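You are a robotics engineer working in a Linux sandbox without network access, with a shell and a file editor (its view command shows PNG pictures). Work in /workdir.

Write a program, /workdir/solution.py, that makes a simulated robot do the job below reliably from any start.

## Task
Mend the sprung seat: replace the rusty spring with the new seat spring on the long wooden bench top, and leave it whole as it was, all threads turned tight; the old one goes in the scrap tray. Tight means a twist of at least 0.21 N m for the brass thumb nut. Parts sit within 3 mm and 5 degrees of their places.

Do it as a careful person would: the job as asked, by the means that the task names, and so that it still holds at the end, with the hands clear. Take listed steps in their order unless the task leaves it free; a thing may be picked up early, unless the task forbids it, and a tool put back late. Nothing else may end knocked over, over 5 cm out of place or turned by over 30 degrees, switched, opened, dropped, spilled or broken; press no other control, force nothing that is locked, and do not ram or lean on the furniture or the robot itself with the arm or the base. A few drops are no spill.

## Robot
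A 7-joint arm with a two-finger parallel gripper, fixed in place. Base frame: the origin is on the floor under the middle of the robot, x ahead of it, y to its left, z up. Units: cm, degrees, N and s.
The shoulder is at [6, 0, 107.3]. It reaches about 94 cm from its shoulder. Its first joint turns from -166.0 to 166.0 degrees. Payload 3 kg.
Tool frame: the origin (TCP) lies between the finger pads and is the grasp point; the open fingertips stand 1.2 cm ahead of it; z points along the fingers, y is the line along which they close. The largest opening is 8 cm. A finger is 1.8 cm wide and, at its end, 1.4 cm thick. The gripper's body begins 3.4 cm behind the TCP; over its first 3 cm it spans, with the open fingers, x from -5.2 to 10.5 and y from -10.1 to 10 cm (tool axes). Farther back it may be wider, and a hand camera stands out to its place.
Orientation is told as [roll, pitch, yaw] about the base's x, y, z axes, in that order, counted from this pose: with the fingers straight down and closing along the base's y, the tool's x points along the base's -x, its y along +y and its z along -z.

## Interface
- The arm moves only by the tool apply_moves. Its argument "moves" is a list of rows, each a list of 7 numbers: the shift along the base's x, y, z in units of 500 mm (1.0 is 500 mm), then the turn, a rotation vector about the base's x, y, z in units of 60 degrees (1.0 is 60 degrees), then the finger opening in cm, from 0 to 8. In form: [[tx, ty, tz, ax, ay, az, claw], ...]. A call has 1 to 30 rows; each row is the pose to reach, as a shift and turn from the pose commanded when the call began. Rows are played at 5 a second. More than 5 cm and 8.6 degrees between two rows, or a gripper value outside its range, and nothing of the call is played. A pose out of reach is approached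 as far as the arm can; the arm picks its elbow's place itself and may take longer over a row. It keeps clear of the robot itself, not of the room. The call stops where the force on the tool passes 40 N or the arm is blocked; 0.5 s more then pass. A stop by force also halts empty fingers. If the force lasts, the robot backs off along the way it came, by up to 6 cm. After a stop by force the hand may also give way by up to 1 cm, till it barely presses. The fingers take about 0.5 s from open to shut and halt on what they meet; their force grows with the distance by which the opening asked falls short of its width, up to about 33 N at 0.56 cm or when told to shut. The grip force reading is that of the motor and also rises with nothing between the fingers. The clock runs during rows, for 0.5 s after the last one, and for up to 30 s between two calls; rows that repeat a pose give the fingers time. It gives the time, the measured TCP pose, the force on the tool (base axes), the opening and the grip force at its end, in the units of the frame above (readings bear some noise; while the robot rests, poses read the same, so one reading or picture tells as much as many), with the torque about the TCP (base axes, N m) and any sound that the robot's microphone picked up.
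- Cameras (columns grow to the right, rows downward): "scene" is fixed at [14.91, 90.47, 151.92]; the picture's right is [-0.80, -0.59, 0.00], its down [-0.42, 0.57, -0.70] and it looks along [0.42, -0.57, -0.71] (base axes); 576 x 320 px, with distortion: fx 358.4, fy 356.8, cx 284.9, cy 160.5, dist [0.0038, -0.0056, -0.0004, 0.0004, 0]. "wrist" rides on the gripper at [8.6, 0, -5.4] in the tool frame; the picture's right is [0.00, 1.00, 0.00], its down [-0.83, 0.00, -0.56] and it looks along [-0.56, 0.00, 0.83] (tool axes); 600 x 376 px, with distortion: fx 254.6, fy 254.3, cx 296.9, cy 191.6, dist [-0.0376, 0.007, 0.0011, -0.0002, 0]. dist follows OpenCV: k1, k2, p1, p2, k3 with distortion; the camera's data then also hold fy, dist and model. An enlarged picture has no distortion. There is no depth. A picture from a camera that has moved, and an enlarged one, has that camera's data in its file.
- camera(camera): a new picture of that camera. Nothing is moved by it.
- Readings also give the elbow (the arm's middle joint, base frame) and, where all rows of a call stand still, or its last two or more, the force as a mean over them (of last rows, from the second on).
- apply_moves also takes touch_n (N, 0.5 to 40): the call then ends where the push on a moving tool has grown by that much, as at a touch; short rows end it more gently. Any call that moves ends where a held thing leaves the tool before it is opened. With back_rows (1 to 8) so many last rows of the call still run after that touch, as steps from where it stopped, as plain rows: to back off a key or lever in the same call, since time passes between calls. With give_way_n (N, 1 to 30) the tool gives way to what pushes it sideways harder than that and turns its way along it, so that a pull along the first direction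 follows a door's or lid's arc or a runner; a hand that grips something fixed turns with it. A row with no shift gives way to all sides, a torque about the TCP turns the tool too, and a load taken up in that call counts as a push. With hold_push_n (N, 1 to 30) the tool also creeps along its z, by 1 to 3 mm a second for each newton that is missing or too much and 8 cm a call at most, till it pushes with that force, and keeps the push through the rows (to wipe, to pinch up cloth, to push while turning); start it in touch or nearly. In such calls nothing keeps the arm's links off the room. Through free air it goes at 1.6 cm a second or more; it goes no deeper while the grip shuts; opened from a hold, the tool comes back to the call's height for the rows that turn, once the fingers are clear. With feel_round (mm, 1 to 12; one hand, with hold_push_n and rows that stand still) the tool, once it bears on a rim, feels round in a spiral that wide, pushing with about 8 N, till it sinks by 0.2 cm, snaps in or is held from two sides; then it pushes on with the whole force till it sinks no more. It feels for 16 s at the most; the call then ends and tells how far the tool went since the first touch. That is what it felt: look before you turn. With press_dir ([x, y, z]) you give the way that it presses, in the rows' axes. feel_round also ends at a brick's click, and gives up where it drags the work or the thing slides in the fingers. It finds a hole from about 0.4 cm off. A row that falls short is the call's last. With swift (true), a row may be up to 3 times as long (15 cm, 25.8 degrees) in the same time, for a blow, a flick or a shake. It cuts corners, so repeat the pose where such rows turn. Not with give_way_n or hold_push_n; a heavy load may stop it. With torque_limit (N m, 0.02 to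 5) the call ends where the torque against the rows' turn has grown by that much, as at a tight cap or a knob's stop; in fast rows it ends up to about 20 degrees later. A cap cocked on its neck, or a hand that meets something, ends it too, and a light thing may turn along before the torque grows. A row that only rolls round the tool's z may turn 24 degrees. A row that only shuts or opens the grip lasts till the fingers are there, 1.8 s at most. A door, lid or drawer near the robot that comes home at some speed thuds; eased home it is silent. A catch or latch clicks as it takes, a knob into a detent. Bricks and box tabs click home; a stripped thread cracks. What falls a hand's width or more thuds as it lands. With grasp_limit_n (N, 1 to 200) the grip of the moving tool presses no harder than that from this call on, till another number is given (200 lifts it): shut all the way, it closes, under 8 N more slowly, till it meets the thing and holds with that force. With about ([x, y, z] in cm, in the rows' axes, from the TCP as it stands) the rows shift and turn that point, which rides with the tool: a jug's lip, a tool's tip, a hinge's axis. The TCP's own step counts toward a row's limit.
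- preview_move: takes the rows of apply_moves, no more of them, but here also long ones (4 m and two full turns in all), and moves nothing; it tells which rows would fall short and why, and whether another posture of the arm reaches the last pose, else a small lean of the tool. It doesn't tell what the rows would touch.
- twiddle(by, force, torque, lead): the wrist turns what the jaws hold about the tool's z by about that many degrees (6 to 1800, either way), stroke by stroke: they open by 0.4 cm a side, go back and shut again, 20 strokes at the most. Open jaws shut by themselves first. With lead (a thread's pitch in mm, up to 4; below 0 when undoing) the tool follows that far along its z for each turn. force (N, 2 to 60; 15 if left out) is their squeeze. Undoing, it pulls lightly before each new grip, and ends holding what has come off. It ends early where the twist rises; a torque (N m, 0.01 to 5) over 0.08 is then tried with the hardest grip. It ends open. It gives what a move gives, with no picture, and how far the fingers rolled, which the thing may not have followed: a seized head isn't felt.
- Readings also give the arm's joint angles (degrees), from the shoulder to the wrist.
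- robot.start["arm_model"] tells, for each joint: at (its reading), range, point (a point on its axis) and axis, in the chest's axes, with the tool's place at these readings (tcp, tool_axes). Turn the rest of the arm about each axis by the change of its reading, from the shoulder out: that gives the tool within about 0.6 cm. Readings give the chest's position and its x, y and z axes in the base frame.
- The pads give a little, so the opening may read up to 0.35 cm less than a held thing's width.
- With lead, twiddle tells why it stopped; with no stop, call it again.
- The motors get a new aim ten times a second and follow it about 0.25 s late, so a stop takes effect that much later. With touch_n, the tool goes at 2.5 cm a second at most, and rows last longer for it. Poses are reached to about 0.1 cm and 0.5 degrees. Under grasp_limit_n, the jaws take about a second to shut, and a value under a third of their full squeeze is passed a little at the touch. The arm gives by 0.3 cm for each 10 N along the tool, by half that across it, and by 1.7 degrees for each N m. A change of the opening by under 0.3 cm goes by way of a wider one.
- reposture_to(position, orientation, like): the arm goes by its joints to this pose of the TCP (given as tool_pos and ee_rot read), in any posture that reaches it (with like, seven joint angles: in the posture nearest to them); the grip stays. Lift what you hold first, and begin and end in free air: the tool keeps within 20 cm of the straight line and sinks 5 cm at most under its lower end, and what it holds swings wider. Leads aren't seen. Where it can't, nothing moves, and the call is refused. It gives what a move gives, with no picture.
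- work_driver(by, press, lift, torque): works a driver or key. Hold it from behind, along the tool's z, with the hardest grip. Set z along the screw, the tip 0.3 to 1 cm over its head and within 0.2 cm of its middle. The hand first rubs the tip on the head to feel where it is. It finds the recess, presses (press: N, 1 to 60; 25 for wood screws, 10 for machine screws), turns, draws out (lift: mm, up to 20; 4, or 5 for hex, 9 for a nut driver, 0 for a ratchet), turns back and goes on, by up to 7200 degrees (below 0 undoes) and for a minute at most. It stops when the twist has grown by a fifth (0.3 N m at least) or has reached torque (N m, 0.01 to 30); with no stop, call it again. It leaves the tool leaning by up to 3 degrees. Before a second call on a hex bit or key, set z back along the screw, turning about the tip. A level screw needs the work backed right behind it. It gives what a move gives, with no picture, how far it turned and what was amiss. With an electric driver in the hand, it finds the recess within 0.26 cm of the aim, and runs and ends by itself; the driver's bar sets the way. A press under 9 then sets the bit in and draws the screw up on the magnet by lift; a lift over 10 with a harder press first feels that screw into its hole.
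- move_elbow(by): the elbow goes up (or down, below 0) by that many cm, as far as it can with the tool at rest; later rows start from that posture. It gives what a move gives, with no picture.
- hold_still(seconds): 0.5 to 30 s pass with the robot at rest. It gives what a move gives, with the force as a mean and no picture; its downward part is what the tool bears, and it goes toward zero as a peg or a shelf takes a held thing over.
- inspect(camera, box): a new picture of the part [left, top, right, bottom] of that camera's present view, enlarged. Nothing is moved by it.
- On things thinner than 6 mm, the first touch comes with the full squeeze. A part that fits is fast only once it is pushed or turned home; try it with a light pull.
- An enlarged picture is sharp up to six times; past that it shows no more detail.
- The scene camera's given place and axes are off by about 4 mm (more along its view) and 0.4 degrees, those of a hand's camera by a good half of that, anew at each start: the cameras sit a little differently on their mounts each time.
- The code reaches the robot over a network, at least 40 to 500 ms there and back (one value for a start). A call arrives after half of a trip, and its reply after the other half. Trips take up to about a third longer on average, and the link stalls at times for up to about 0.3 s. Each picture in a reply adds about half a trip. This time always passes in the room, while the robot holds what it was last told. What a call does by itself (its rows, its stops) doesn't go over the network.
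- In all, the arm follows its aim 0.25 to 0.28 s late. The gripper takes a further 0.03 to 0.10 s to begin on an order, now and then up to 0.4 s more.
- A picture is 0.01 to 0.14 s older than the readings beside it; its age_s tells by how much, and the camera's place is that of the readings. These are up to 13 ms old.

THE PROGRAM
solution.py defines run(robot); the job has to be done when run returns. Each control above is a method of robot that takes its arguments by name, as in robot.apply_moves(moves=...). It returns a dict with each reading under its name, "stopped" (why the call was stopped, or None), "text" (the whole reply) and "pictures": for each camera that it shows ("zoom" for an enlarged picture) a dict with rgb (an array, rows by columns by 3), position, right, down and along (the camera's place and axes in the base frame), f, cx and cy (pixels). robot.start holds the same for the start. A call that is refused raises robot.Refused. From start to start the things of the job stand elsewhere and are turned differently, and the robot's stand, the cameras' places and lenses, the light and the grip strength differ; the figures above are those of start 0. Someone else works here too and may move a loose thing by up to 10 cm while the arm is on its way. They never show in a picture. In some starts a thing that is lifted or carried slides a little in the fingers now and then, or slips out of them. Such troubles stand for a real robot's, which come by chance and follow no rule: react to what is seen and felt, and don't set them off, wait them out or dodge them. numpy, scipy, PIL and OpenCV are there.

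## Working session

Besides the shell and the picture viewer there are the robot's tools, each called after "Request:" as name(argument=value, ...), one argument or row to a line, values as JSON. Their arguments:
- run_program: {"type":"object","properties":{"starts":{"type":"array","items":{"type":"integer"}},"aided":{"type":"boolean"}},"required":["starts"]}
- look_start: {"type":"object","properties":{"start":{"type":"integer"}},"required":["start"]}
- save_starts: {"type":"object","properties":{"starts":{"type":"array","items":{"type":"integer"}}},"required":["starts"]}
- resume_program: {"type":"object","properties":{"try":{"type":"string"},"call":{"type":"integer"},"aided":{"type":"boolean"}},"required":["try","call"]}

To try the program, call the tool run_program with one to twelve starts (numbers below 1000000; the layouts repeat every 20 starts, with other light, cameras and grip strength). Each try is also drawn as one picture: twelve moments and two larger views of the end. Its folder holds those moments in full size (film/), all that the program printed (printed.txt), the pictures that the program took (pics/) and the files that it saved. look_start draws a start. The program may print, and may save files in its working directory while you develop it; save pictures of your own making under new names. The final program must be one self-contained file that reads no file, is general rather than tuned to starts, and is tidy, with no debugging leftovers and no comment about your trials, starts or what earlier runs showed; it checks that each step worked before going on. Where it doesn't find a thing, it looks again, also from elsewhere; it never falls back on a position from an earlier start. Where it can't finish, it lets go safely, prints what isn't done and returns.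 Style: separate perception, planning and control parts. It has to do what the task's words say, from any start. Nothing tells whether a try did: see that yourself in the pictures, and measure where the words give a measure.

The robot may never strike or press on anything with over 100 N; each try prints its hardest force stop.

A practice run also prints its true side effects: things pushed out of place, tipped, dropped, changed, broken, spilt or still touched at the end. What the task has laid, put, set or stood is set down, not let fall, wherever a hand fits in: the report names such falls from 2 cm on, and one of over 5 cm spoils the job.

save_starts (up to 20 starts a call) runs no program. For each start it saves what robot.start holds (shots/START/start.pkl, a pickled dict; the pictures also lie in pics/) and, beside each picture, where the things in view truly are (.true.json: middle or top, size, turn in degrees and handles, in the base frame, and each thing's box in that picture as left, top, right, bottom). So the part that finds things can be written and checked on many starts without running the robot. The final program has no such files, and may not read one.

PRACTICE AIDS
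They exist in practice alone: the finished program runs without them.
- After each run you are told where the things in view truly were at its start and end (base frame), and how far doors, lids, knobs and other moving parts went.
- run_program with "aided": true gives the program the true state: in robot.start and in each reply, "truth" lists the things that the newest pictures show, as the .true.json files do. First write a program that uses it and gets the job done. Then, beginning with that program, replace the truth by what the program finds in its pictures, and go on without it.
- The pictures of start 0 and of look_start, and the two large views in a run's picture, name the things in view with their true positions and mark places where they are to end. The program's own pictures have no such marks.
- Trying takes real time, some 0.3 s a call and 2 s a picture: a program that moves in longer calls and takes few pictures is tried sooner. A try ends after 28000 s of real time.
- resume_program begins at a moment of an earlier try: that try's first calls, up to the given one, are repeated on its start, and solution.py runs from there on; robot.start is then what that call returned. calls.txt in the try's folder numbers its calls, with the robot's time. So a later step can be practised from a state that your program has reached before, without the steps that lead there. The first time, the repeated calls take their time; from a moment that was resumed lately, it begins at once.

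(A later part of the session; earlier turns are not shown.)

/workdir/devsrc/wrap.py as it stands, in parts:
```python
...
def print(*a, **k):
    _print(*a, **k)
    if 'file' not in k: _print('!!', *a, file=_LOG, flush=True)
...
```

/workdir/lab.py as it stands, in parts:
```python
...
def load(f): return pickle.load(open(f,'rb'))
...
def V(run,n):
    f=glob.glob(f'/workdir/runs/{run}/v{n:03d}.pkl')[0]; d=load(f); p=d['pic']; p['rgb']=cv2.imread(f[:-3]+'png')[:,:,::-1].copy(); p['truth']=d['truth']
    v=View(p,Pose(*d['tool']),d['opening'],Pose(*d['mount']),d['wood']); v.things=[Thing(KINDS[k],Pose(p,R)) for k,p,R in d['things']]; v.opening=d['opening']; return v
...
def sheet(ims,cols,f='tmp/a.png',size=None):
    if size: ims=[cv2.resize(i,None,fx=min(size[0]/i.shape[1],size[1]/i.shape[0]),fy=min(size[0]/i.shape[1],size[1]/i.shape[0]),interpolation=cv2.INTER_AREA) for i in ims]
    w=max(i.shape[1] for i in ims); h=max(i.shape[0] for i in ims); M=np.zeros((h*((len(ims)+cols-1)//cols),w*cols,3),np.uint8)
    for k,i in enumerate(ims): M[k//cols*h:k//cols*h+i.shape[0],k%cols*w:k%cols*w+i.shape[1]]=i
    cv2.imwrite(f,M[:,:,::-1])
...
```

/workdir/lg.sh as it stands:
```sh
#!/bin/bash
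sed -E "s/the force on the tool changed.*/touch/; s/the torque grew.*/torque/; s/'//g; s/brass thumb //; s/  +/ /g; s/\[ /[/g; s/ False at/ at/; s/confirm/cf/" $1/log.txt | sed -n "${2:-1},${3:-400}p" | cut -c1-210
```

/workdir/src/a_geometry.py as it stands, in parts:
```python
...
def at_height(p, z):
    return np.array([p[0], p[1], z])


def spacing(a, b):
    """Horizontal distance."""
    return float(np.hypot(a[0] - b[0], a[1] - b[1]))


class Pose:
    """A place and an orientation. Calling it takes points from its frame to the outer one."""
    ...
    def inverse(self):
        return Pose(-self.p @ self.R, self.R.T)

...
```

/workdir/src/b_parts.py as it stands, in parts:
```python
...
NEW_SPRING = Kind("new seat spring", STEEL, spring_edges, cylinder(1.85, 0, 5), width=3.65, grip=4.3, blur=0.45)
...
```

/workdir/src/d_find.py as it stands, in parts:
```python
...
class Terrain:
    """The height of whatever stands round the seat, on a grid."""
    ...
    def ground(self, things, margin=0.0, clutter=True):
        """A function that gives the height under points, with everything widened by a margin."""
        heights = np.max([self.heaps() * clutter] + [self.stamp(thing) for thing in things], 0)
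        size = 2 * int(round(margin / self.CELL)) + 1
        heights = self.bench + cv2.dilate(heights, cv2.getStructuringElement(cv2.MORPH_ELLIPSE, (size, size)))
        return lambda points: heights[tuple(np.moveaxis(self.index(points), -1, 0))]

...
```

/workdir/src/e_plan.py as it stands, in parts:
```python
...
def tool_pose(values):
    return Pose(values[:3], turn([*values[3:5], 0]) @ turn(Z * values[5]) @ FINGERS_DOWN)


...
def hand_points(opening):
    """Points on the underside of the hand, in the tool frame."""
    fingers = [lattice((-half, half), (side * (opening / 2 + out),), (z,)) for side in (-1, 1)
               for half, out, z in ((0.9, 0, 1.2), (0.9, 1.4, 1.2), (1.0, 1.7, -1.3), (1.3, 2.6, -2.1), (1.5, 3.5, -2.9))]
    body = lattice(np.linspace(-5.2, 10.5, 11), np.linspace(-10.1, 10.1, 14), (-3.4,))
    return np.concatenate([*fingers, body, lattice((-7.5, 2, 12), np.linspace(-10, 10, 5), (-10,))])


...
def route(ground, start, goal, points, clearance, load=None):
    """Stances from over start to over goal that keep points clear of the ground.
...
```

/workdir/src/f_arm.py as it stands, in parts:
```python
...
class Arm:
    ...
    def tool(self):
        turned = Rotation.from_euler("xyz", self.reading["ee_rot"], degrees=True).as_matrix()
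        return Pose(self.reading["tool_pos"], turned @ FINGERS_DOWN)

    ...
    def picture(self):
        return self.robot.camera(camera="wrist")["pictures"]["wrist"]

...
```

```bash
cd /workdir; for s in 0 1 4 7 12 18; do echo "-- $s"; grep twists runs/017_start$s/log.txt; done; ./lg.sh runs/017_start7 1 120
```

```text
-- 0
 699.9 twists [0.16, 0.28, 0.2, 0.13, 0.01, 0.02, 0.08, 0.24, 0.16, 0.37]
 719.7 twists [0.16, 0.22, 0.15, 0.31]
-- 1
 653.4 twists [-0.01, 0.14, 0.16, 0.11, 0.14, 0.21, 0.17, 0.24, -0.01, 0.08, -0.19, 0.23, 0.43]
 677.6 twists [0.1, 0.15, 0.12, 0.26, 0.05, 0.0, -0.15, -0.08, 0.25, 0.32]
-- 4
 658.9 twists [0.09, 0.11, 0.21, 0.2, 0.2, 0.35]
 686.7 twists [0.0, 0.11, 0.14, 0.17, 0.28, 0.22, 0.23, 0.17, 0.15, 0.05, 0.12, 0.3, 0.15, 0.37]
-- 7
 921.2 twists [0.05, 0.06, 0.16, 0.13, 0.1, 0.07, 0.04, 0.27, 0.2, 0.25, 0.35]
 942.1 twists [0.03, 0.13, 0.07, 0.38]
-- 12
 647.4 twists [0.19, 0.18, 0.12, 0.15, 0.25, 0.4]
 671.5 twists [-0.01, 0.12, 0.1, 0.2, 0.17, 0.07, 0.01, 0.17, 0.24, 0.19, 0.22, 0.41]
-- 18
 645.8 twists [-0.05, 0.05, 0.22, 0.25, 0.13, 0.12, 0.22, 0.37]
 669.5 twists [0.02, 0.12, 0.02, 0.17, 0.23, 0.25, 0.23, 0.26, 0.35]
 0.0 == find the parts
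 42.3 v10 cf new seat spring True 0.83 at[51.09 45.26 76.5 ] tilt0/0 err[-0.01 -0.04 0. ]
 50.9 v11 cf scrap tray True 0.77 at[53.26 -13.27 74.4 ] tilt0/None err[0.16 -0.07 0. ] dyaw0.7
 50.9 survey seat [60.28 15.67 79.6 ] -95.1
 50.9 == take the first nut off
 148.8 v14 take nut held [0.01 -0.03 1.57] op 3.1 stance [0. -0. -0.] free [0.1 -0. -0.06] [0.16 0.72 -0. ] 0.91 at[61.06 24.11 86.75] tilt0/0 err[0.06 0.01 0.05]
 153.6 v15 grip [-0.02 0. 0.01] [0.05 0.04 -0. ] 0.91 at[61.02 24.09 88.44] tilt0/0 err[0.02 -0.01 0.04]
 159.9 v16 grip [-0.01 -0.01 0.03] [0.05 0.43 -0. ] 0.88 at[38.27 31.59 75.6 ] tilt0/0 err[-0.03 -0.01 0. ]
 163.1 move {touch_n: 6.0} [38.28, 31.67, 75.58] [0.0, -0.1, -0.1] F [-0.3, 0.3, -0.6] T 0.02 op 3.1 row 7: touch
 164.6 move {touch_n: 6.0} [38.27, 31.71, 75.58] [0.0, -0.1, -0.1] F [0.4, -0.4, 0.7] T -0.01 op 3.1 row 3: touch
 164.6 v17 grip [-0.06 -0.01 0.07] [0.03 0.62 -0. ] 0.82 at[38.26 31.68 74.91] tilt0/0 err[0.06 -0.02 0.01]
 164.6 lowered 0.01 off [-0.02 0.01 0.01]
 168.5 v18 cf nut True 0.65 at[38.29 31.69 74.9 ] tilt0/0 err[-0.01 -0.01 0. ]
 168.5 == take the second nut off
 268.7 v21 take nut held [0.08 -0.02 1.46] op 3.08 stance [0. 0. 0.] free [0.08 -0.01 -0.03] [-0.03 0.97 0. ] 0.92 at[59.49 7.15 86.75] tilt0/0 err[-0.01 -0.05 0.05]
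 273.1 v22 grip [0.02 0.02 -0.02] [-0.5 -0.13 0.01] 0.9 at[59.45 7.14 88.3 ] tilt0/0 err[-0.05 -0.06 0. ]
 281.1 v23 grip [0.06 -0.01 -0.07] [0.07 -0.88 -0. ] 0.83 at[40.26 -6.31 75.62] tilt0/0 err[-0.04 -0.01 0.02]
 284.0 move {touch_n: 6.0} [40.42, -6.38, 75.47] [0.3, 0.0, 0.1] F [-1.7, 0.1, 5.1] T -0.04 op 3.08 row 6: touch
 285.5 move {touch_n: 6.0} [40.41, -6.37, 75.47] [0.3, 0.0, 0.0] F [-0.2, 0.0, -0.8] T -0.02 op 3.08 row 3: touch
 285.5 v24 grip [0.03 -0.01 -0.06] [0.12 -0.97 -0. ] 0.84 at[40.33 -6.39 74.91] tilt0/0 err[0.03 0.01 0.01]
 285.5 lowered 0.01 off [0.06 -0.06 0.01]
 289.5 v25 cf nut True 0.67 at[40.38 -6.37 74.9 ] tilt0/0 err[0.08 0.03 0. ]
 289.5 == lift the bar off
 293.5 v26 cf mounting bar True 0.69 at[60.28 15.68 86.2 ] tilt0/0 err[-0.02 0.08 0. ] dyaw0.3
 296.1 v27 cf mounting bar True 0.75 at[60.29 15.63 86.2 ] tilt0/0 err[-0.01 0.03 0. ] dyaw0.2
 301.8 v28 take mounting bar held [0.01 -0.02 2.14] op 3.31 stance [0. 0. -5.] free [0.02 -0.01 -0.02] [-0.12 -0.06 -0.14] 0.72 at[60.28 15.68 86.2 ] tilt0/0 err[-0.02 -0.02 0. ] dyaw0.2
 305.4 move {touch_n: 6.0} [60.24, 15.74, 89.64] [0.1, 0.1, -4.6] F [0.4, 0.0, 0.3] T -0.01 op 0.0 row 7: the held thing left the tool; the commanded pose is 
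!! lift the bar off: it slipped out of the fingers
 312.4 v29 cf mounting bar True 0.68 at[60.27 15.58 86.2 ] tilt0/0 err[0.07 0.08 0. ] dyaw1.0
 314.9 v30 cf mounting bar True 0.72 at[60.21 15.52 86.2 ] tilt0/0 err[0.01 0.02 0. ] dyaw0.9
 320.4 v31 take mounting bar held [0.04 -0.02 2.06] op 3.28 stance [0. -0. -5.] free [0. -0.01 -0. ] [-0.17 0.06 -0.16] 0.75 at[60.2 15.52 86.2 ] tilt0/0 err[0. 0.02 0. ] dyaw0.9
 323.1 move {touch_n: 6.0} [60.23, 15.51, 87.46] [0.2, 0.0, -4.7] F [1.8, 0.9, -5.5] T 0.12 op 3.28 row 4: touch
 324.6 move {touch_n: 6.0} [60.22, 15.52, 87.7] [0.2, -0.1, -4.7] F [1.6, 0.6, -4.4] T -0.04 op 3.28 row 3: touch
!! lift the bar off: it doesnt come up
 326.7 v32 grip [0. 0. -0.01] [-0.1 -0.04 -0.22] 0.88 at[60.09 15.54 89.11] tilt0/0 err[-0.01 -0.06 0.01] dyaw0.5
 334.4 v33 grip [0.02 -0. -0.01] [-0.09 -0.05 -0.19] 0.82 at[34.27 19.81 76.25] tilt0/0 err[-0.03 0.01 0.05] dyaw0.4
 337.2 move {touch_n: 6.0} [34.25, 19.76, 76.07] [0.0, 0.0, 19.7] F [0.3, -0.1, -4.4] T 0.02 op 3.28 row 5: touch
 338.7 move {touch_n: 6.0} [34.27, 19.67, 76.05] [0.0, 0.0, 19.7] F [0.9, 1.1, -4.6] T -0.01 op 3.28 row 2: touch
 338.7 v34 grip [0.02 0. -0.03] [-0.11 0.05 -0.17] 0.89 at[34.23 19.64 75.59] tilt0/0 err[-0.07 0.04 -0.01] dyaw0.4
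 338.7 lowered -0.01 off [-0.04 -0.04 -0.01]
 342.7 v35 cf mounting bar True 0.88 at[34.25 19.62 75.6 ] tilt0/0 err[-0.05 -0.08 0. ] dyaw0.7
 345.8 v36 cf mounting bar True 0.84 at[34.27 19.71 75.6 ] tilt0/0 err[-0.03 0.01 0. ] dyaw0.7
 348.9 v37 cf mounting bar True 0.88 at[34.29 19.61 75.6 ] tilt0/0 err[-0.01 -0.09 0. ] dyaw0.8
 354.4 v38 take mounting bar held [0.06 -0.02 2.13] op 3.27 stance [-0. 0. 20.] free [0.02 -0. -0.02] [-0.05 0.07 -0.06] 0.89 at[34.29 19.56 75.6 ] tilt0/0 err[-0.01 -0.04 0. ] dyaw0.6
 357.0 v39 grip [0.01 0. -0.02] [0.02 -0.01 0.06] 0.79 at[34.3 19.58 76.41] tilt0/0 err[-0. -0.02 0.11] dyaw0.6
 359.2 v40 grip [0.01 0. -0.02] [0.02 0.01 0.07] 0.79 at[34.39 19.71 76.36] tilt0/0 err[-0.01 0.01 -0.04] dyaw0.1
 362.1 move {touch_n: 6.0} [34.36, 19.75, 76.09] [0.0, 0.1, 20.4] F [-0.1, -1.7, -2.8] T 0.07 op 3.27 row 7: touch
 363.6 move {touch_n: 6.0} [34.4, 19.71, 76.08] [0.0, 0.1, 20.4] F [-0.7, 1.2, -3.7] T -0.01 op 3.27 row 3: touch
 363.6 v41 grip [0.01 -0. -0.04] [0.04 -0.01 0.03] 0.9 at[34.35 19.66 75.55] tilt0/0 err[0.05 -0.04 -0.05] dyaw0.1
 363.6 lowered -0.05 off [0.07 -0.01 -0.05]
 367.5 v42 cf mounting bar True 0.89 at[34.33 19.65 75.6 ] tilt0/0 err[0.03 -0.05 0. ] dyaw0.2
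 367.5 == put the rusty spring in the scrap tray
 371.7 v43 cf scrap tray True 0.70 at[53.23 -13.27 74.4 ] tilt0/None err[0.13 -0.07 0. ] dyaw0.7
 375.5 v44 cf rusty spring True 0.92 at[60.26 15.59 82.1 ] tilt0/0 err[-0.04 -0.01 0. ]
 378.1 v45 cf rusty spring True 0.85 at[60.27 15.6 82.1 ] tilt0/0 err[-0.03 -0. 0. ]
 383.8 v46 take rusty spring held [-0.08 -0.02 4.25] op 3.64 stance [0. 0. 0.] free [0. 0.01 -0.03] [-0.28 -0.96 -0. ] 0.88 at[60.27 15.65 82.1 ] tilt0/0 err[-0.03 -0.05 0. ]
 386.6 v47 grip [-0.03 -0. 0.01] [0.12 -0.05 0. ] 0.9 at[60.31 15.56 83.9 ] tilt0/0 err[0.01 -0.04 0. ]
 395.0 v48 grip [-0.02 -0. 0.01] [0.09 -0.06 0. ] 0.92 at[53.21 -13.14 77.6 ] tilt0/0 err[0.01 -0.04 0. ]
 397.8 move {touch_n: 6.0} [53.16, -13.15, 78.65] [0.0, 0.2, 0.5] F [-0.3, -0.5, 0.6] T -0.04 op 3.64 row 5: touch
 399.4 move {touch_n: 6.0} [53.15, -13.14, 78.65] [0.0, 0.2, 0.5] F [0.3, 0.5, 1.1] T 0.02 op 3.64 row 3: touch
 399.4 v49 grip [0.01 0. -0. ] [0.05 0. 0. ] 0.91 at[53.22 -13.16 76.9 ] tilt0/0 err[0.02 -0.06 0. ]
 399.4 lowered 0.0 off [-0.01 0.1 0. ]
 403.4 v50 cf rusty spring True 0.84 at[53.18 -13.17 76.9 ] tilt0/0 err[-0.02 -0.07 0. ]
 405.9 v51 cf scrap tray True 0.58 at[53.28 -13.09 74.4 ] tilt0/None err[0.18 0.21 0. ] dyaw0.6
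 407.9 v52 cf rusty spring True 0.77 at[53.2 -13.14 76.9 ] tilt0/0 err[0. -0.04 0. ]
 407.9 == fit the new spring
 415.5 v54 cf new seat spring True 0.84 at[51.05 45.19 76.5 ] tilt0/0 err[-0.05 -0.11 0. ]
 418.9 v55 cf new seat spring True 0.81 at[51.09 45.24 76.5 ] tilt0/0 err[-0.01 -0.06 0. ]
 424.4 v56 take new seat spring held [-0.11 -0.03 4.35] op 3.61 stance [0. 0. 0.] free [-0.01 0.02 -0.01] [-0.47 -0.85 -0.01] 0.69 at[51.13 45.15 76.5 ] tilt0/0 err[0.03 -0.05 0. ]
 426.8 v57 grip [-0.02 0.03 0.02] [-0.29 0.26 -0.01] 0.72 at[51.12 45.1 77.21] tilt0/0 err[0.02 -0. 0.01]
 434.9 v58 grip [1.25 -0.02 -0.18] [0.44 31.6 -0.11] 0.64 True at[60.24 15.4 83.8 ] tilt32/16 err[0.64 -0.1 0.6 ]
 434.9 v58 SEAT NOT IN PLACE [-0. 0.65 0. ] 0.17848612368106842
!! fit the new spring: it cant be put on from this grip
 438.2 v59 grip [-0.01 -0.02 -0. ] [0.6 -0.08 -0.35] 0.6 at[60.27 15.56 84.66] tilt32/16 err[0.67 -0.04 0.66]
 444.2 v60 grip [-0.78 0. 0.98] [-0.42 -24.33 0.14] 0.62 True at[44.36 25.41 77.12] tilt24/16 err[0.36 -0.29 0.22]
 446.9 move {touch_n: 6.0} [43.29, 26.3, 79.42] [0.1, -31.4, -34.2] F [0.0, 0.1, 0.6] T -0.01 op 3.55 row 3: touch
 448.4 move {touch_n: 6.0} [43.31, 26.26, 79.42] [0.1, -31.3, -34.3] F [0.6, -0.4, 0.2] T 0.02 op 3.55 row 2: touch
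 448.4 v61 grip [0.01 0.01 0.01] [-0.32 0.81 0.04] 0.61 at[44.39 25.47 77.12] tilt24/16 err[0.29 -0.23 0.22]
 448.4 lowered 0.83 off [0.96 -0.78 0.83]
 450.4 move {touch_n: 6.0} [43.27, 26.27, 79.42] [0.1, -31.4, -34.2] F [-0.2, -0.2, 0.0] T -0.02 op 3.55 row 2: touch
 451.9 move {touch_n: 6.0} [43.29, 26.28, 79.42] [0.1, -31.4, -34.2] F [0.0, 0.4, 1.2] T 0.02 op 3.55 row 2: touch
 458.6 v62 SEAT NOT IN PLACE [-0.55 -0.68 0. ] 0.03334708884358406
 458.6 v62 cf sprung seat False 0.00 
 465.9 v64 cf sprung seat True 0.65 at[63.8 4.03 80.35] tilt0/0 err[0.1 0.03 -0.05] dyaw1.1
 480.7 v68 cf new seat spring False 0.36 
 486.8 v70 cf new seat spring True 0.82 at[45.03 25.04 76.5 ] tilt0/0 err[0.03 -0.06 0. ]
 489.7 v71 cf new seat spring True 0.80 at[45.02 25.08 76.5 ] tilt0/0 err[0.02 -0.02 0. ]
 495.3 v72 take new seat spring held [0.01 -0.04 4.25] op 3.6 stance [0. -0. -0.] free [-0.02 0.02 -0.03] [-0.31 -1.42 -0. ] 0.78 at[45.1 25.19 76.5 ] tilt0/0 err[0.1 -0.01 0. ]
 497.7 v73 grip [0.02 -0. 0. ] [0.04 0.16 0. ] 0.83 at[45.05 25.19 77.15] tilt0/0 err[0.05 -0.01 -0.05]
 505.9 v74 grip [0.15 0. -0.01] [-0.04 0.41 -0. ] 0.8 at[63.64 4.03 83.88] tilt0/0 err[0.14 0.03 -0.02]
 511.3 move {touch_n: 6.0} [63.78, 4.02, 83.83] [0.3, 0.1, 3.7] F [-0.2, 0.9, -0.1] T 0.01 op 3.56 row 12: touch
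 512.9 move {touch_n: 6.0} [63.77, 4.06, 83.82] [0.1, -0.1, 3.6] F [-0.8, 0.6, 0.8] T -0.04 op 3.56 row 3: touch
 512.9 v75 grip [0.06 0.02 0.02] [-0.36 0.24 -0.01] 0.75 at[63.77 4.04 82.07] tilt0/0 err[0.17 0.04 -0.03]
 512.9 lowered -0.03 off [0.04 0.03 -0.03]
 518.3 v76 cf new seat spring True 0.82 at[63.58 4.02 82.1 ] tilt0/0 err[-0.02 0.02 0. ]
 518.3 == put the bar back
 524.5 v78 cf mounting bar True 0.83 at[34.37 19.68 75.6 ] tilt0/0 err[0.07 -0.02 0. ] dyaw0.2
 527.8 v79 cf mounting bar True 0.89 at[34.34 19.66 75.6 ] tilt0/0 err[0.04 -0.04 0. ] dyaw0.1
 533.4 v80 take mounting bar held [-0.01 -0.03 2.07] op 3.3 stance [0. 0. 20.] free [0.02 -0.01 -0.02] [-0.13 0.08 -0.14] 0.89 at[34.31 19.71 75.6 ] tilt0/0 err[0.01 0.01 0. ] dyaw0.1
 535.4 move {touch_n: 6.0} [34.26, 19.7, 76.05] [0.0, 0.0, 20.3] F [-1.2, -0.5, 0.2] T -0.01 op 3.3 row 1: touch
 537.4 v81 grip [0.01 0. -0.01] [-0.03 0. -0.07] 0.76 at[34.34 19.67 76.5 ] tilt0/0 err[0.04 -0.03 0. ] dyaw0.1
 547.0 v82 grip [0. 0. -0.01] [-0.02 0.07 -0.08] 0.87 at[63.79 4.05 89.07] tilt0/0 err[-0.01 -0.05 -0.03] dyaw0.3
 554.6 move {touch_n: 6.0} [63.65, 3.99, 86.65] [0.0, -0.1, 3.9] F [0.2, -0.3, -4.5] T -0.05 op 3.3 row 16: touch
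 556.3 move {touch_n: 6.0} [63.69, 3.99, 86.65] [0.0, 0.0, 4.4] F [-1.0, -0.6, -2.0] T -0.03 op 3.3 row 3: touch
 556.3 v83 grip [-0.01 0.01 -0. ] [-0. 0.08 -0.06] 0.77 at[63.71 3.97 86.18] tilt0/0 err[0.01 -0.03 -0.02] dyaw0.2
 556.3 lowered -0.02 off [-0.03 -0.04 -0.02]
 562.0 v84 cf mounting bar True 0.75 at[63.71 3.98 86.2 ] tilt0/0 err[0.01 -0.02 0. ] dyaw0.4
 562.0 == screw the first nut on
 570.2 v87 cf nut True 0.67 at[38.26 31.7 74.9 ] tilt0/0 err[-0.04 0. 0. ]
 573.6 v88 cf nut True 0.67 at[38.3 31.76 74.9 ] tilt0/0 err[-0. 0.06 0. ]
 579.2 v89 take nut held [-0.03 -0.04 1.57] op 3.06 stance [0. 0. -0.] free [0.03 -0. 0. ] [-0.11 1.46 0. ] 0.86 at[38.25 31.63 74.9 ] tilt0/0 err[-0.05 -0.07 0. ]
 581.7 v90 grip [0.03 -0. -0.03] [0.01 -0.3 -0. ] 0.92 at[38.23 31.6 75.65] tilt0/0 err[-0.07 -0. -0.05]
 590.1 v91 grip [0.02 0.01 0.26] [0.03 -0.43 -0. ] 0.9 True at[63.14 12.54 88.21] tilt0/1 err[-0.06 -0.06 0.01]
 598.1 move {touch_n: 6.0} [63.13, 12.47, 87.71] [0.7, 0.5, -0.9] F [-0.7, 0.6, 0.6] T 0.0 op 3.05 row 9: touch
 599.7 move {touch_n: 6.0} [63.13, 12.47, 87.71] [0.7, 0.5, -0.9] F [-0.3, 0.6, 0.2] T 0.01 op 3.05 row 3: touch
 599.7 v92 grip [0.05 0. -0.08] [0.25 -0.9 -0. ] 0.91 at[63.12 12.45 86.79] tilt0/0 err[-0.08 -0.05 0.09]
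 599.7 lowered 0.03 off [-0.01 -0.03 0.03]
 605.2 v93 cf nut True 0.75 at[63.14 12.47 86.75] tilt0/0 err[-0.06 -0.03 0.05]
 722.6 move {torque_limit: 0.15} [63.11, 12.46, 86.6] [-0.2, 0.3, -11.2] F [1.9, -0.9, 0.0] T -0.13 op 3.09 row 23: torque
 732.2 == screw the second nut on
```

View /workdir/runs/017_start7/film.png

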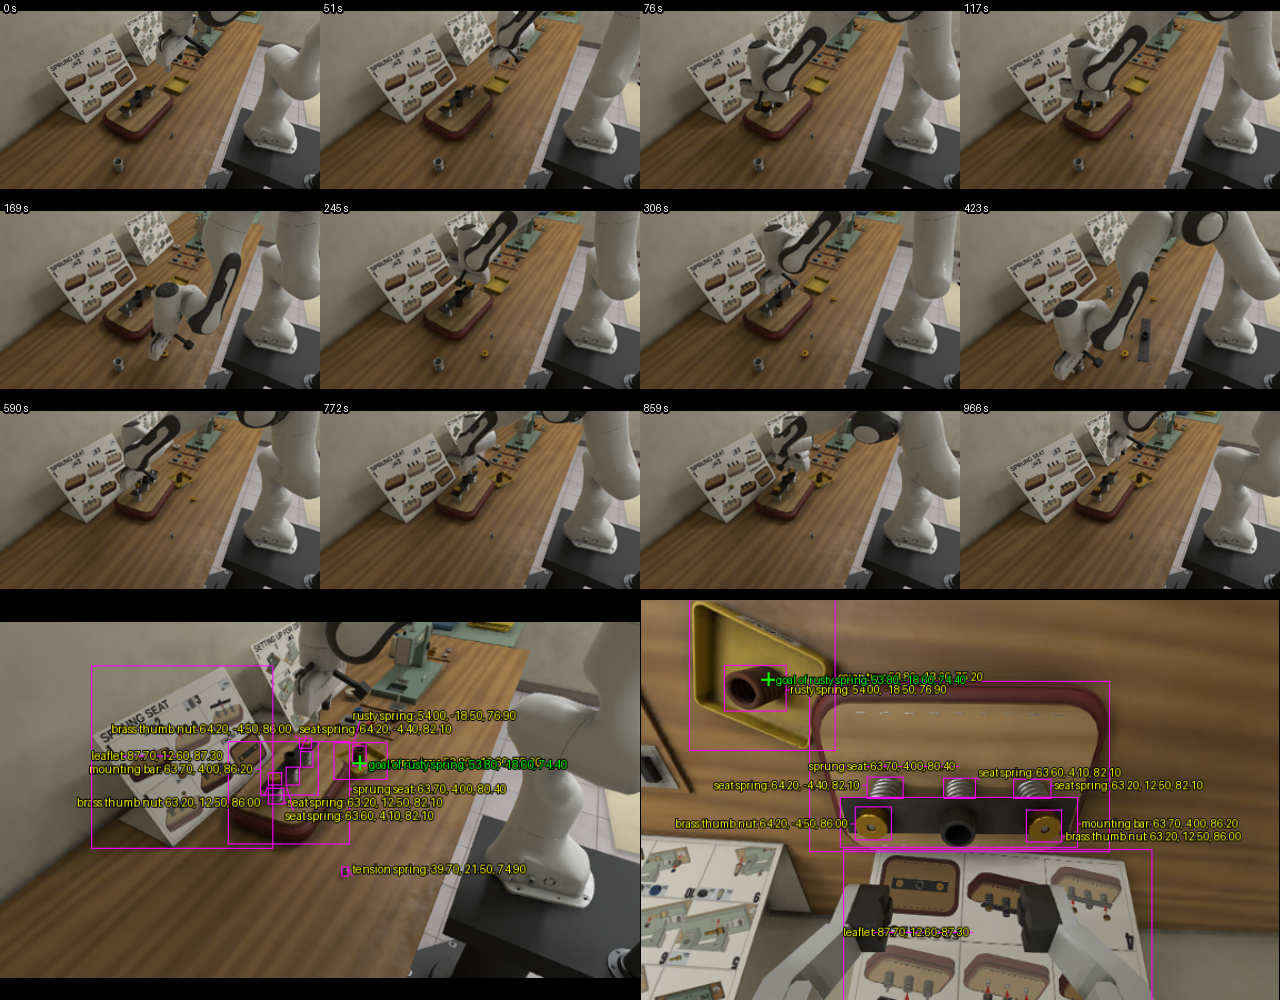

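```bash
cd /workdir; cat > t15.py <<'E'
from lab import *
ims=[]
for n in (53,56,57,58,59,60):
    v=V('017_start7',n); ims.append(v.picture['rgb'])
    print(n,v.tool.p,[(t['name'],t.get('centre',t.get('top')),t.get('yaw'),t.get('tilt')) for t in v.picture['truth'] if t['name'] in('sprung seat','scrap tray','seat spring')])
sheet(ims,3)
E
python t15.py; awk '$2>424 && $2<445' runs/017_start7/calls.txt; ls runs/017_start7/film
```

```text
53 [55.51 14.11 97.  ] [('sprung seat', [60.3, 15.6, 80.4], -95.0, 0), ('seat spring', [61.1, 24.1, 82.1], -95.0, 0), ('seat spring', [51.1, 45.3, 76.5], -18.0, 0), ('seat spring', [59.5, 7.1, 82.1], -95.0, 0), ('scrap tray', [53.1, -13.3, 74.4], -95.0, None), ('scrap tray', [53.1, -13.3, 75.2], -95.0, 0)]
56 [51.04 45.17 78.35] [('sprung seat', [60.3, 15.6, 80.4], -95.0, 0), ('seat spring', [61.1, 24.1, 82.1], -95.0, 0), ('seat spring', [51.1, 45.2, 76.5], -17.0, 0), ('seat spring', [59.5, 7.1, 82.1], -95.0, 0), ('scrap tray', [53.1, -13.3, 74.4], -95.0, None)]
57 [51.03 45.12 79.06] [('sprung seat', [60.3, 15.6, 80.4], -95.0, 0), ('seat spring', [61.1, 24.1, 82.1], -95.0, 0), ('seat spring', [51.1, 45.1, 77.2], -17.0, 0), ('seat spring', [59.5, 7.1, 82.1], -95.0, 0), ('scrap tray', [53.1, -13.3, 74.4], -95.0, None)]
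58 [60.1  15.45 85.83] [('sprung seat', [63.7, 4.0, 80.4], -87.0, 0), ('seat spring', [63.2, 12.5, 82.1], -86.0, 0), ('seat spring', [59.6, 15.5, 83.2], -20.0, 16), ('seat spring', [64.2, -4.4, 82.1], -87.0, 0), ('scrap tray', [53.8, -18.6, 74.4], -113.0, None), ('scrap tray', [53.8, -18.6, 75.2], -113.0, 0)]
59 [60.13 15.6  86.69] [('sprung seat', [63.7, 4.0, 80.4], -87.0, 0), ('seat spring', [63.2, 12.5, 82.1], -86.0, 0), ('seat spring', [59.6, 15.6, 84.0], -20.0, 16), ('seat spring', [64.2, -4.4, 82.1], -87.0, 0), ('scrap tray', [53.8, -18.6, 74.4], -113.0, None), ('scrap tray', [53.8, -18.6, 75.2], -113.0, 0)]
60 [43.27 26.2  79.42] [('sprung seat', [63.7, 4.0, 80.4], -87.0, 0), ('seat spring', [63.2, 12.5, 82.1], -86.0, 0), ('seat spring', [44.0, 25.7, 76.9], -50.0, 16), ('seat spring', [64.2, -4.4, 82.1], -87.0, 0), ('scrap tray', [53.8, -18.6, 74.4], -113.0, None)]
208 424.4 s apply_moves
209 424.8 s camera
210 426.8 s apply_moves
211 427.2 s camera
212 433.1 s apply_moves
213 434.9 s apply_moves
214 435.3 s camera
215 438.2 s apply_moves
216 438.7 s camera
217 444.2 s apply_moves
218 444.7 s camera
00_0s.png
01_51s.png
02_76s.png
03_117s.png
04_169s.png
05_245s.png
06_306s.png
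07_423s.png
08_590s.png
09_772s.png
10_859s.png
11_966s.png
```

View /workdir/tmp/a.png

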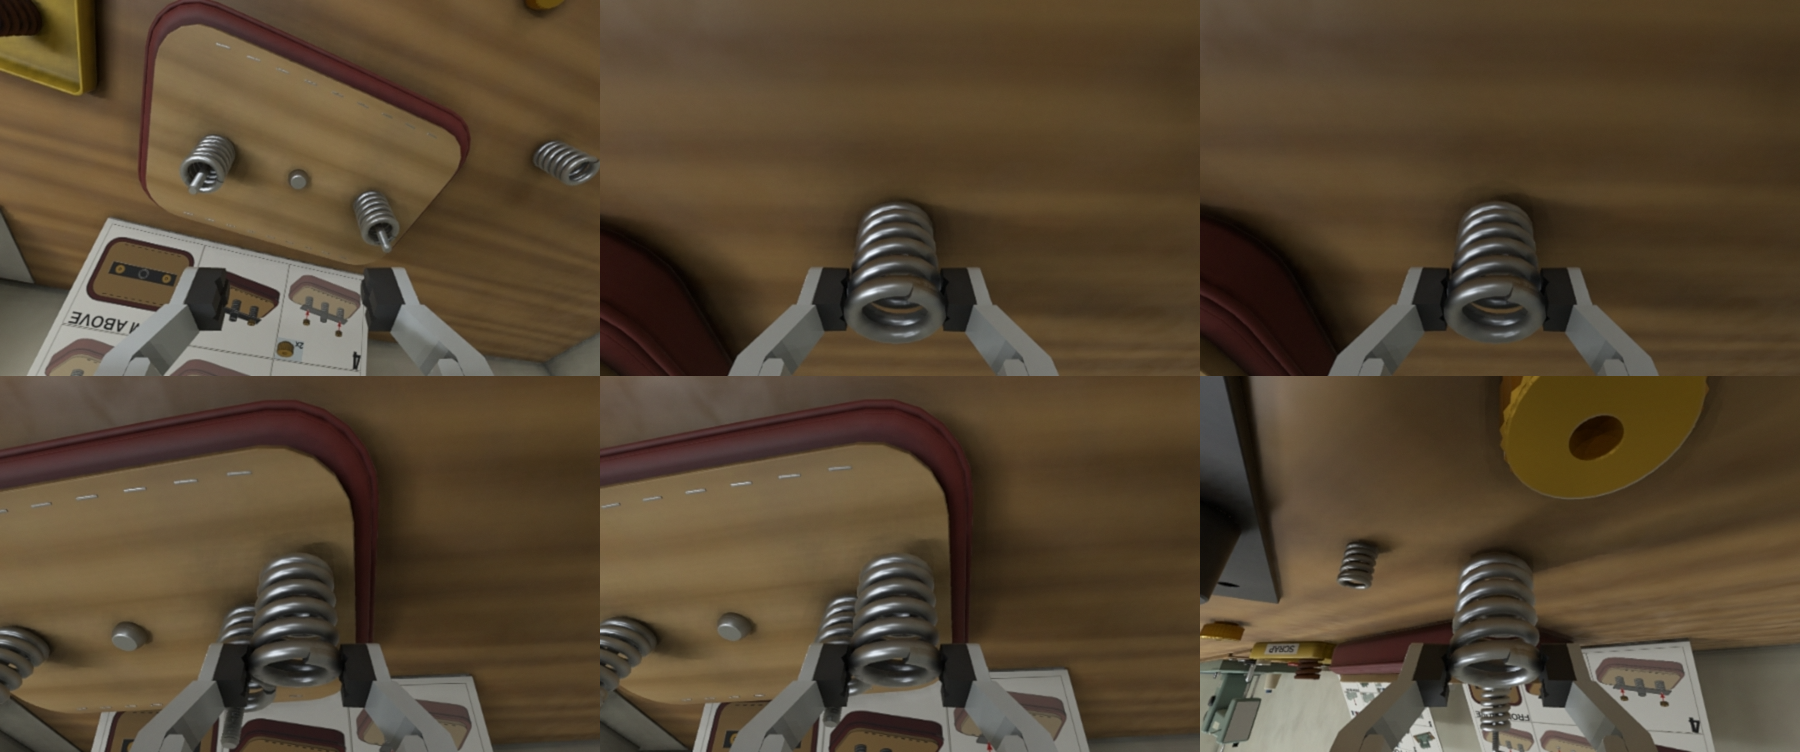

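```bash
cd /workdir; cat > t16.py <<'E'
from lab import *
v=V('017_start7',57); things=v.things
seat=things[0]; spring=[t for t in things if t.kind is NEW_SPRING][0]
T=Terrain(seat.pose.p,74.0); T.clutter[:]=0
g=T.ground([t for t in things if t is not spring],1.0)
held=Pose([-0.11,-0.03,4.35],v.tool.R.T@np.eye(3))
goal=V('017_start7',58).tool; goal=Pose(at_height(goal.p,79.6+4.35),goal.R)
path=route(g,v.tool,goal,hand_points(3.65),0.7,held(NEW_SPRING.bulk))
for p in path: 
    q=tool_pose(p); b=(q@held).p
    print(p[:3], 'foot',seat.pose.inverse()(b), 'to outer', round(spacing(b,[61.1,24.1]),1))
E
python t16.py; sed -n '/put the bar back/,/screw the first/p' runs/017_start0/log.txt | cut -c1-200;  sed -n '/screw the second/,/tighten the first/p' runs/017_start1/log.txt | cut -c1-200; sed -n '/screw the first/,/screw the second/p' runs/017_start12/log.txt | cut -c1-200
```

```text
[51.03 45.12 79.05] foot [-28.49 -11.74  -4.9 ] to outer 23.2
[51.17 44.32 79.05] foot [-27.7  -11.53  -4.9 ] to outer 22.5
[51.3  43.51 79.05] foot [-26.92 -11.32  -4.9 ] to outer 21.7
[51.44 42.71 79.05] foot [-26.13 -11.12  -4.9 ] to outer 20.9
[51.57 41.91 79.05] foot [-25.34 -10.91  -4.9 ] to outer 20.1
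[51.71 41.11 79.05] foot [-24.55 -10.7   -4.9 ] to outer 19.4
[51.84 40.3  79.05] foot [-23.76 -10.5   -4.9 ] to outer 18.6
[51.98 39.5  79.45] foot [-22.98 -10.29  -4.51] to outer 17.8
[52.12 38.7  80.67] foot [-22.19 -10.09  -3.28] to outer 17.1
[52.25 37.9  81.89] foot [-21.4   -9.88  -2.06] to outer 16.3
[52.39 37.09 83.11] foot [-20.61  -9.67  -0.84] to outer 15.6
[52.52 36.29 83.75] foot [-19.82  -9.47  -0.2 ] to outer 14.8
[52.66 35.49 84.01] foot [-19.04  -9.26   0.06] to outer 14.1
[52.79 34.68 84.65] foot [-18.25  -9.05   0.7 ] to outer 13.4
[52.93 33.88 84.66] foot [-17.46  -8.85   0.7 ] to outer 12.7
[53.06 33.08 84.66] foot [-16.67  -8.64   0.7 ] to outer 12.0
[53.2  32.28 84.66] foot [-15.88  -8.44   0.7 ] to outer 11.3
[53.34 31.47 84.66] foot [-15.1   -8.23   0.71] to outer 10.6
[53.47 30.67 84.66] foot [-14.31  -8.02   0.71] to outer 10.0
[53.61 29.87 84.66] foot [-13.52  -7.82   0.71] to outer 9.4
[53.74 29.07 84.66] foot [-12.73  -7.61   0.71] to outer 8.8
[53.88 28.26 84.66] foot [-11.94  -7.4    0.71] to outer 8.2
[54.01 27.46 84.66] foot [-11.16  -7.2    0.71] to outer 7.8
[54.15 26.66 84.66] foot [-10.37  -6.99   0.71] to outer 7.3
[54.29 25.85 84.66] foot [-9.58 -6.79  0.71] to outer 6.9
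[54.42 25.05 84.66] foot [-8.79 -6.58  0.71] to outer 6.7
[54.56 24.25 84.66] foot [-8.   -6.37  0.71] to outer 6.5
[54.69 23.45 84.66] foot [-7.22 -6.17  0.71] to outer 6.4
[54.83 22.64 84.66] foot [-6.43 -5.96  0.71] to outer 6.4
[54.96 21.84 84.66] foot [-5.64 -5.76  0.71] to outer 6.5
[55.1  21.04 84.66] foot [-4.85 -5.55  0.71] to outer 6.7
[55.24 20.24 84.66] foot [-4.06 -5.34  0.71] to outer 7.0
[55.37 19.43 84.66] foot [-3.27 -5.14  0.71] to outer 7.4
[55.51 18.63 85.21] foot [-2.49 -4.93  1.26] to outer 7.8
[55.96 18.04 85.85] foot [-1.94 -4.43  1.9 ] to outer 7.9
[56.65 17.61 85.86] foot [-1.57 -3.7   1.91] to outer 7.9
[57.34 17.18 85.86] foot [-1.2  -2.98  1.91] to outer 7.9
[58.03 16.74 85.86] foot [-0.83 -2.25  1.91] to outer 8.0
[58.72 16.31 85.87] foot [-0.46 -1.53  1.91] to outer 8.2
[59.41 15.88 85.87] foot [-0.09 -0.8   1.91] to outer 8.4
[60.1  15.45 85.87] foot [ 0.28 -0.07  1.91] to outer 8.7
 355.1 == put the bar back
 358.8 v52 confirm mounting bar True 0.96 at[51.51 46.24 75.49] tilt0/0 err[-0.09 -0.06 -0.11] dyaw0.3
 361.2 v53 confirm mounting bar True 0.88 at[51.56 46.26 75.49] tilt0/0 err[-0.04 -0.04 -0.11] dyaw0.2
 365.7 v54 take mounting bar held [0.11 0.   2.17] op 3.26 stance [-0.  0. -6.] free [-0.02  0.    0.02] [0.01 0.02 0.01] 0.9 False at[51.53 46.28 75.49] tilt0/0 err[-0.07 -0.02 -0.11] dyaw0.3
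 368.6 v55 grip [ 0.   -0.01 -0.01] [ 0.24 -0.13  0.11] 0.89 False at[51.54 46.26 79.51] tilt0/0 err[-0.06 -0.04 -0.09] dyaw0.4
 371.1   move {} [58.56, 42.57, 83.07] [-0.3, 0.0, -5.7] F [1.1, -1.1, 1.5] T -0.01 op 0.0 row 9: the held thing left the tool; the commanded pose is 
!! put the bar back: it slipped out of the fingers
 379.1 v57 confirm mounting bar False 0.13 
 384.1 v59 confirm mounting bar True 0.90 at[53.73 44.42 75.49] tilt0/0 err[ 0.03  0.02 -0.11] dyaw0.5
 386.5 v60 confirm mounting bar True 0.80 at[53.72 44.4  75.49] tilt0/0 err[ 0.02 -0.   -0.11] dyaw0.5
 390.9 v61 take mounting bar held [-0.17 -0.    2.44] op 3.28 stance [ 0.  0. -6.] free [-0.01 -0.    0.01] [-0.03  0.1  -0.03] 0.85 False at[53.71 44.47 75.49] tilt0/0 err[ 0.01 -0.03 -0.11] dyaw0.5
 394.6 v62 grip [ 0.01 -0.   -0.03] [ 0.15 -0.3   0.1 ] 0.81 False at[53.81 44.4  81.84] tilt0/0 err[ 0.01  0.   -0.16] dyaw0.5
 398.5 v63 grip [-0.01  0.   -0.  ] [ 0.01 -0.11  0.01] 0.9 False at[67.39 40.22 88.9 ] tilt0/0 err[-0.01  0.02 -0.1 ] dyaw0.1
 404.8   move {'touch_n': 6.0} [67.48, 40.23, 86.93] [0.0, 0.2, -5.4] F [0.3, -0.3, -3.0] T 0.0 op 3.28 row 17: the force on the tool changed by as much as was ask
 406.1   move {'touch_n': 6.0} [67.43, 40.2, 86.92] [0.0, 0.3, -5.3] F [-0.4, -0.4, -2.4] T -0.03 op 3.28 row 4: the force on the tool changed by as much as was aske
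 406.1 v64 grip [-0.01  0.   -0.  ] [ 0.02 -0.1   0.04] 0.78 False at[67.59 40.18 86.08] tilt0/0 err[-0.01 -0.02 -0.12] dyaw0.5
 406.1 lowered -0.01 off [ 0.04  0.   -0.01]
 410.9 v65 confirm mounting bar True 0.79 at[67.57 40.16 86.09] tilt0/0 err[-0.03 -0.04 -0.11] dyaw0.4
 410.9 == screw the first nut on
 473.9 == screw the second nut on
 480.2 v73 confirm brass thumb nut True 0.68 at[ 42.3  -14.54  74.92] tilt0/0 err[-0.   -0.04  0.02]
 481.9 v74 confirm brass thumb nut True 0.71 at[ 42.35 -14.51  74.92] tilt0/0 err[ 0.05 -0.01  0.02]
 486.2 v75 take brass thumb nut held [-0.04 -0.    1.51] op 3.1 stance [ 0.  0. -0.] free [ 0.08 -0.   -0.08] [ 0.04 -0.32  0.  ] 0.84 False at[ 42.35 -14.52  74.92] tilt0/0 err[ 0.05 -0.02  0.02]
 487.6 v76 grip [-0.02 -0.01  0.08] [ 0.01  1.68 -0.  ] 0.93 False at[ 42.39 -14.49  75.64] tilt0/0 err[0.09 0.01 0.04]
 490.2   move {} [49.05, -8.6, 80.95] [0.1, 0.0, -0.1] F [1.0, 0.5, -0.7] T 0.03 op 0.01 row 10: the held thing left the tool; the commanded pose is
!! screw the second nut on: it slipped out of the fingers
 500.1 v79 confirm brass thumb nut False -0.02 
 504.3 v81 confirm brass thumb nut True 0.68 at[ 46.03 -11.13  74.92] tilt0/0 err[ 0.03 -0.03  0.02]
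 506.4 v82 confirm brass thumb nut True 0.75 at[ 46.06 -11.15  74.92] tilt0/0 err[ 0.06 -0.05  0.02]
 510.6 v83 take brass thumb nut held [-0.14  0.    1.5 ] op 3.19 stance [-0.  0. 15.] free [ 0.1  -0.   -0.07] [0.06 0.08 0.  ] 0.94 False at[ 46.08 -11.18  74.92] tilt0/0 err[0.08 0.02 0.02]
 512.0 v84 grip [ 0.03 -0.   -0.01] [0.04 0.13 0.  ] 0.94 False at[ 46.09 -11.2   75.59] tilt0/0 err[ 0.09  0.   -0.01]
 517.3 v85 grip [-0.01  0.02  0.02] [-0.26  0.36  0.  ] 0.9 False at[60.86  0.95 88.3 ] tilt0/0 err[0.06 0.05 0.1 ]
 521.8   move {'touch_n': 6.0} [60.86, 0.97, 87.39] [0.0, 0.4, -1.2] F [-0.8, 0.4, -0.3] T -0.03 op 3.19 row 9: the force on the tool changed by as much as was aske
 522.9   move {'touch_n': 6.0} [60.86, 0.97, 87.39] [0.0, 0.4, -1.2] F [-0.8, 0.4, 0.8] T -0.01 op 3.19 row 3: the force on the tool changed by as much as was aske
 522.9 v86 grip [-0.03  0.01  0.05] [-0.13  0.54  0.  ] 0.94 False at[60.99  0.97 86.79] tilt0/0 err[ 0.09 -0.03  0.09]
 522.9 lowered 0.02 off [0.02 0.01 0.02]
 526.5 v87 confirm brass thumb nut True 0.77 at[60.95  0.95 86.77] tilt0/0 err[ 0.05 -0.05  0.07]
 618.7   move {'torque_limit': 0.15} [60.96, 0.95, 86.55] [0.0, -0.1, -23.1] F [0.0, 0.8, -0.8] T -0.09 op 3.07 row 23: the torque grew by the amount asked; the commanded 
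 626.3 == tighten the first nut
 354.3 == screw the first nut on
 359.4 v61 confirm brass thumb nut True 0.68 at[41.58 53.75 74.77] tilt0/0 err[ 0.08 -0.05 -0.13]
 362.1 v62 confirm brass thumb nut False 0.00 
!! screw the first nut on: it is no longer where it was
 371.0 v65 confirm brass thumb nut False 0.00 
 375.0 v67 confirm brass thumb nut True 0.67 at[40.   47.57 74.77] tilt0/0 err[ 0.1  -0.03 -0.13]
 377.7 v68 confirm brass thumb nut True 0.67 at[39.95 47.52 74.77] tilt0/0 err[ 0.05 -0.08 -0.13]
 382.0 v69 take brass thumb nut held [-0.08 -0.04  1.53] op 3.13 stance [ 0.  0. -0.] free [ 0.01 -0.01  0.02] [ 0.07  1.03 -0.  ] 0.82 False at[39.95 47.51 74.77] tilt0/0 err[ 0.05  0.01 -0.13]
 383.4 v70 grip [ 0.02 -0.   -0.01] [ 0.01 -0.09 -0.  ] 0.84 False at[39.93 47.47 75.48] tilt0/0 err[ 0.03 -0.03 -0.12]
 388.6 v71 grip [ 0.07 -0.   -0.1 ] [ 0.17 -0.97 -0.  ] 0.88 False at[60.33 38.06 88.19] tilt0/0 err[ 0.03 -0.04 -0.11]
 392.3   move {'touch_n': 6.0} [60.43, 38.19, 88.0] [0.3, 0.3, -2.9] F [0.0, -0.3, -1.5] T -0.03 op 3.13 row 5: the force on the tool changed by as much as was aske
 394.1   move {'touch_n': 6.0} [60.41, 38.15, 87.23] [0.2, 0.2, -3.0] F [0.0, -1.3, 0.1] T 0.01 op 3.13 row 6: the force on the tool changed by as much as was aske
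 395.2   move {'touch_n': 6.0} [60.41, 38.15, 87.23] [0.1, 0.2, -3.0] F [2.1, -2.4, -0.3] T -0.01 op 3.13 row 3: the force on the tool changed by as much as was aske
 396.2   move {'touch_n': 6.0} [60.41, 38.15, 87.23] [0.1, 0.2, -3.0] F [1.9, -2.9, 0.4] T 0.02 op 3.13 row 2: the force on the tool changed by as much as was aske
 396.2 v72 grip [ 0.06  0.01 -0.07] [-0.05 -0.38  0.  ] 0.94 False at[60.48 38.11 86.6 ] tilt0/0 err[-0.02 -0.09 -0.1 ]
 396.2 lowered -0.02 off [ 0.05 -0.05 -0.02]
 400.9 v73 confirm brass thumb nut True 0.74 at[60.49 38.12 86.62] tilt0/0 err[-0.01  0.02 -0.08]
 501.6   move {'torque_limit': 0.15} [60.39, 38.16, 86.44] [0.2, 0.1, 9.1] F [-1.8, -1.5, 0.9] T 0.01 op 3.13 row 24: the torque grew by the amount asked; the commanded 
 509.2 == screw the second nut on
```

```bash
cd /workdir; cat > t17.py <<'E'
from lab import *
for s in (0,1,4,7,12,18):
    fs=sorted(glob.glob(f'runs/017_start{s}/v*.pkl'))
    out=[]
    for f in fs[-14:]:
        d=load(f); n=sorted([(t['centre'][1],t['yaw'],t['centre'][2]) for t in d['truth'] if t['name']=='brass thumb nut' and t['centre'][2]>85],reverse=True)
        o=[(a[1],a[2]) for a in n]
        if not out or out[-1]!=o: out.append(o)
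    print(s,out)
E
python t17.py; grep -h SOUND runs/017*/log.txt | head; grep -h "" runs/017_start10/log.txt | sed -n '/fit the new/,$p' | head -8 | cut -c1-200
```

```text
0 [[(-34.0, 86.0), (-15.0, 88.3)], [(-34.0, 86.0), (-15.0, 86.7)], [(-34.0, 86.0), (-23.0, 86.0)], [(-46.0, 86.0), (-23.0, 86.0)], [(-46.0, 86.0), (-35.0, 86.0)]]
1 [[(-25.0, 86.0), (-31.0, 88.2)], [(-25.0, 86.0), (-31.0, 86.7)], [(-25.0, 86.0), (-39.0, 86.0)], [(-42.0, 86.0), (-39.0, 86.0)], [(-42.0, 86.0), (-54.0, 86.0)]]
4 [[(-28.0, 86.0), (-17.0, 88.3)], [(-28.0, 86.0), (-16.0, 86.7)], [(-28.0, 86.0), (-25.0, 86.0)], [(-41.0, 86.0), (-25.0, 86.0)], [(-41.0, 86.0), (-46.0, 86.0)]]
7 [[(-27.0, 86.0), (-29.0, 86.0)], [(-42.0, 86.0), (-29.0, 86.0)], [(-42.0, 86.0), (-40.0, 86.0)]]
12 [[(-15.0, 86.0), (-9.0, 88.3)], [(-15.0, 86.0), (-10.0, 86.7)], [(-15.0, 86.0), (-18.0, 86.0)], [(-32.0, 86.0), (-18.0, 86.0)], [(-32.0, 86.0), (-36.0, 86.0)]]
18 [[(-23.0, 86.0), (-44.0, 88.4)], [(-23.0, 86.0), (-44.0, 86.7)], [(-23.0, 86.0), (-57.0, 86.0)], [(-43.0, 86.0), (-57.0, 86.0)], [(-43.0, 86.0), (-71.0, 86.0)]]
 354.7 == fit the new spring
 361.5 v44 confirm new seat spring True 0.81 at[53.   69.7  76.58] tilt0/0 err[-0.1  -0.1   0.08]
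!! fit the new spring: there is no room to grip it
 370.1 v46 confirm new seat spring True 0.79 at[53.06 69.69 76.58] tilt0/0 err[-0.04 -0.11  0.08]
!! fit the new spring: there is no room to grip it
 378.7 v48 confirm new seat spring True 0.76 at[53.05 69.7  76.58] tilt0/0 err[-0.05 -0.1   0.08]
!! fit the new spring: there is no room to grip it
 387.4 v50 confirm new seat spring True 0.81 at[53.03 69.7  76.58] tilt0/0 err[-0.07 -0.1   0.08]
```

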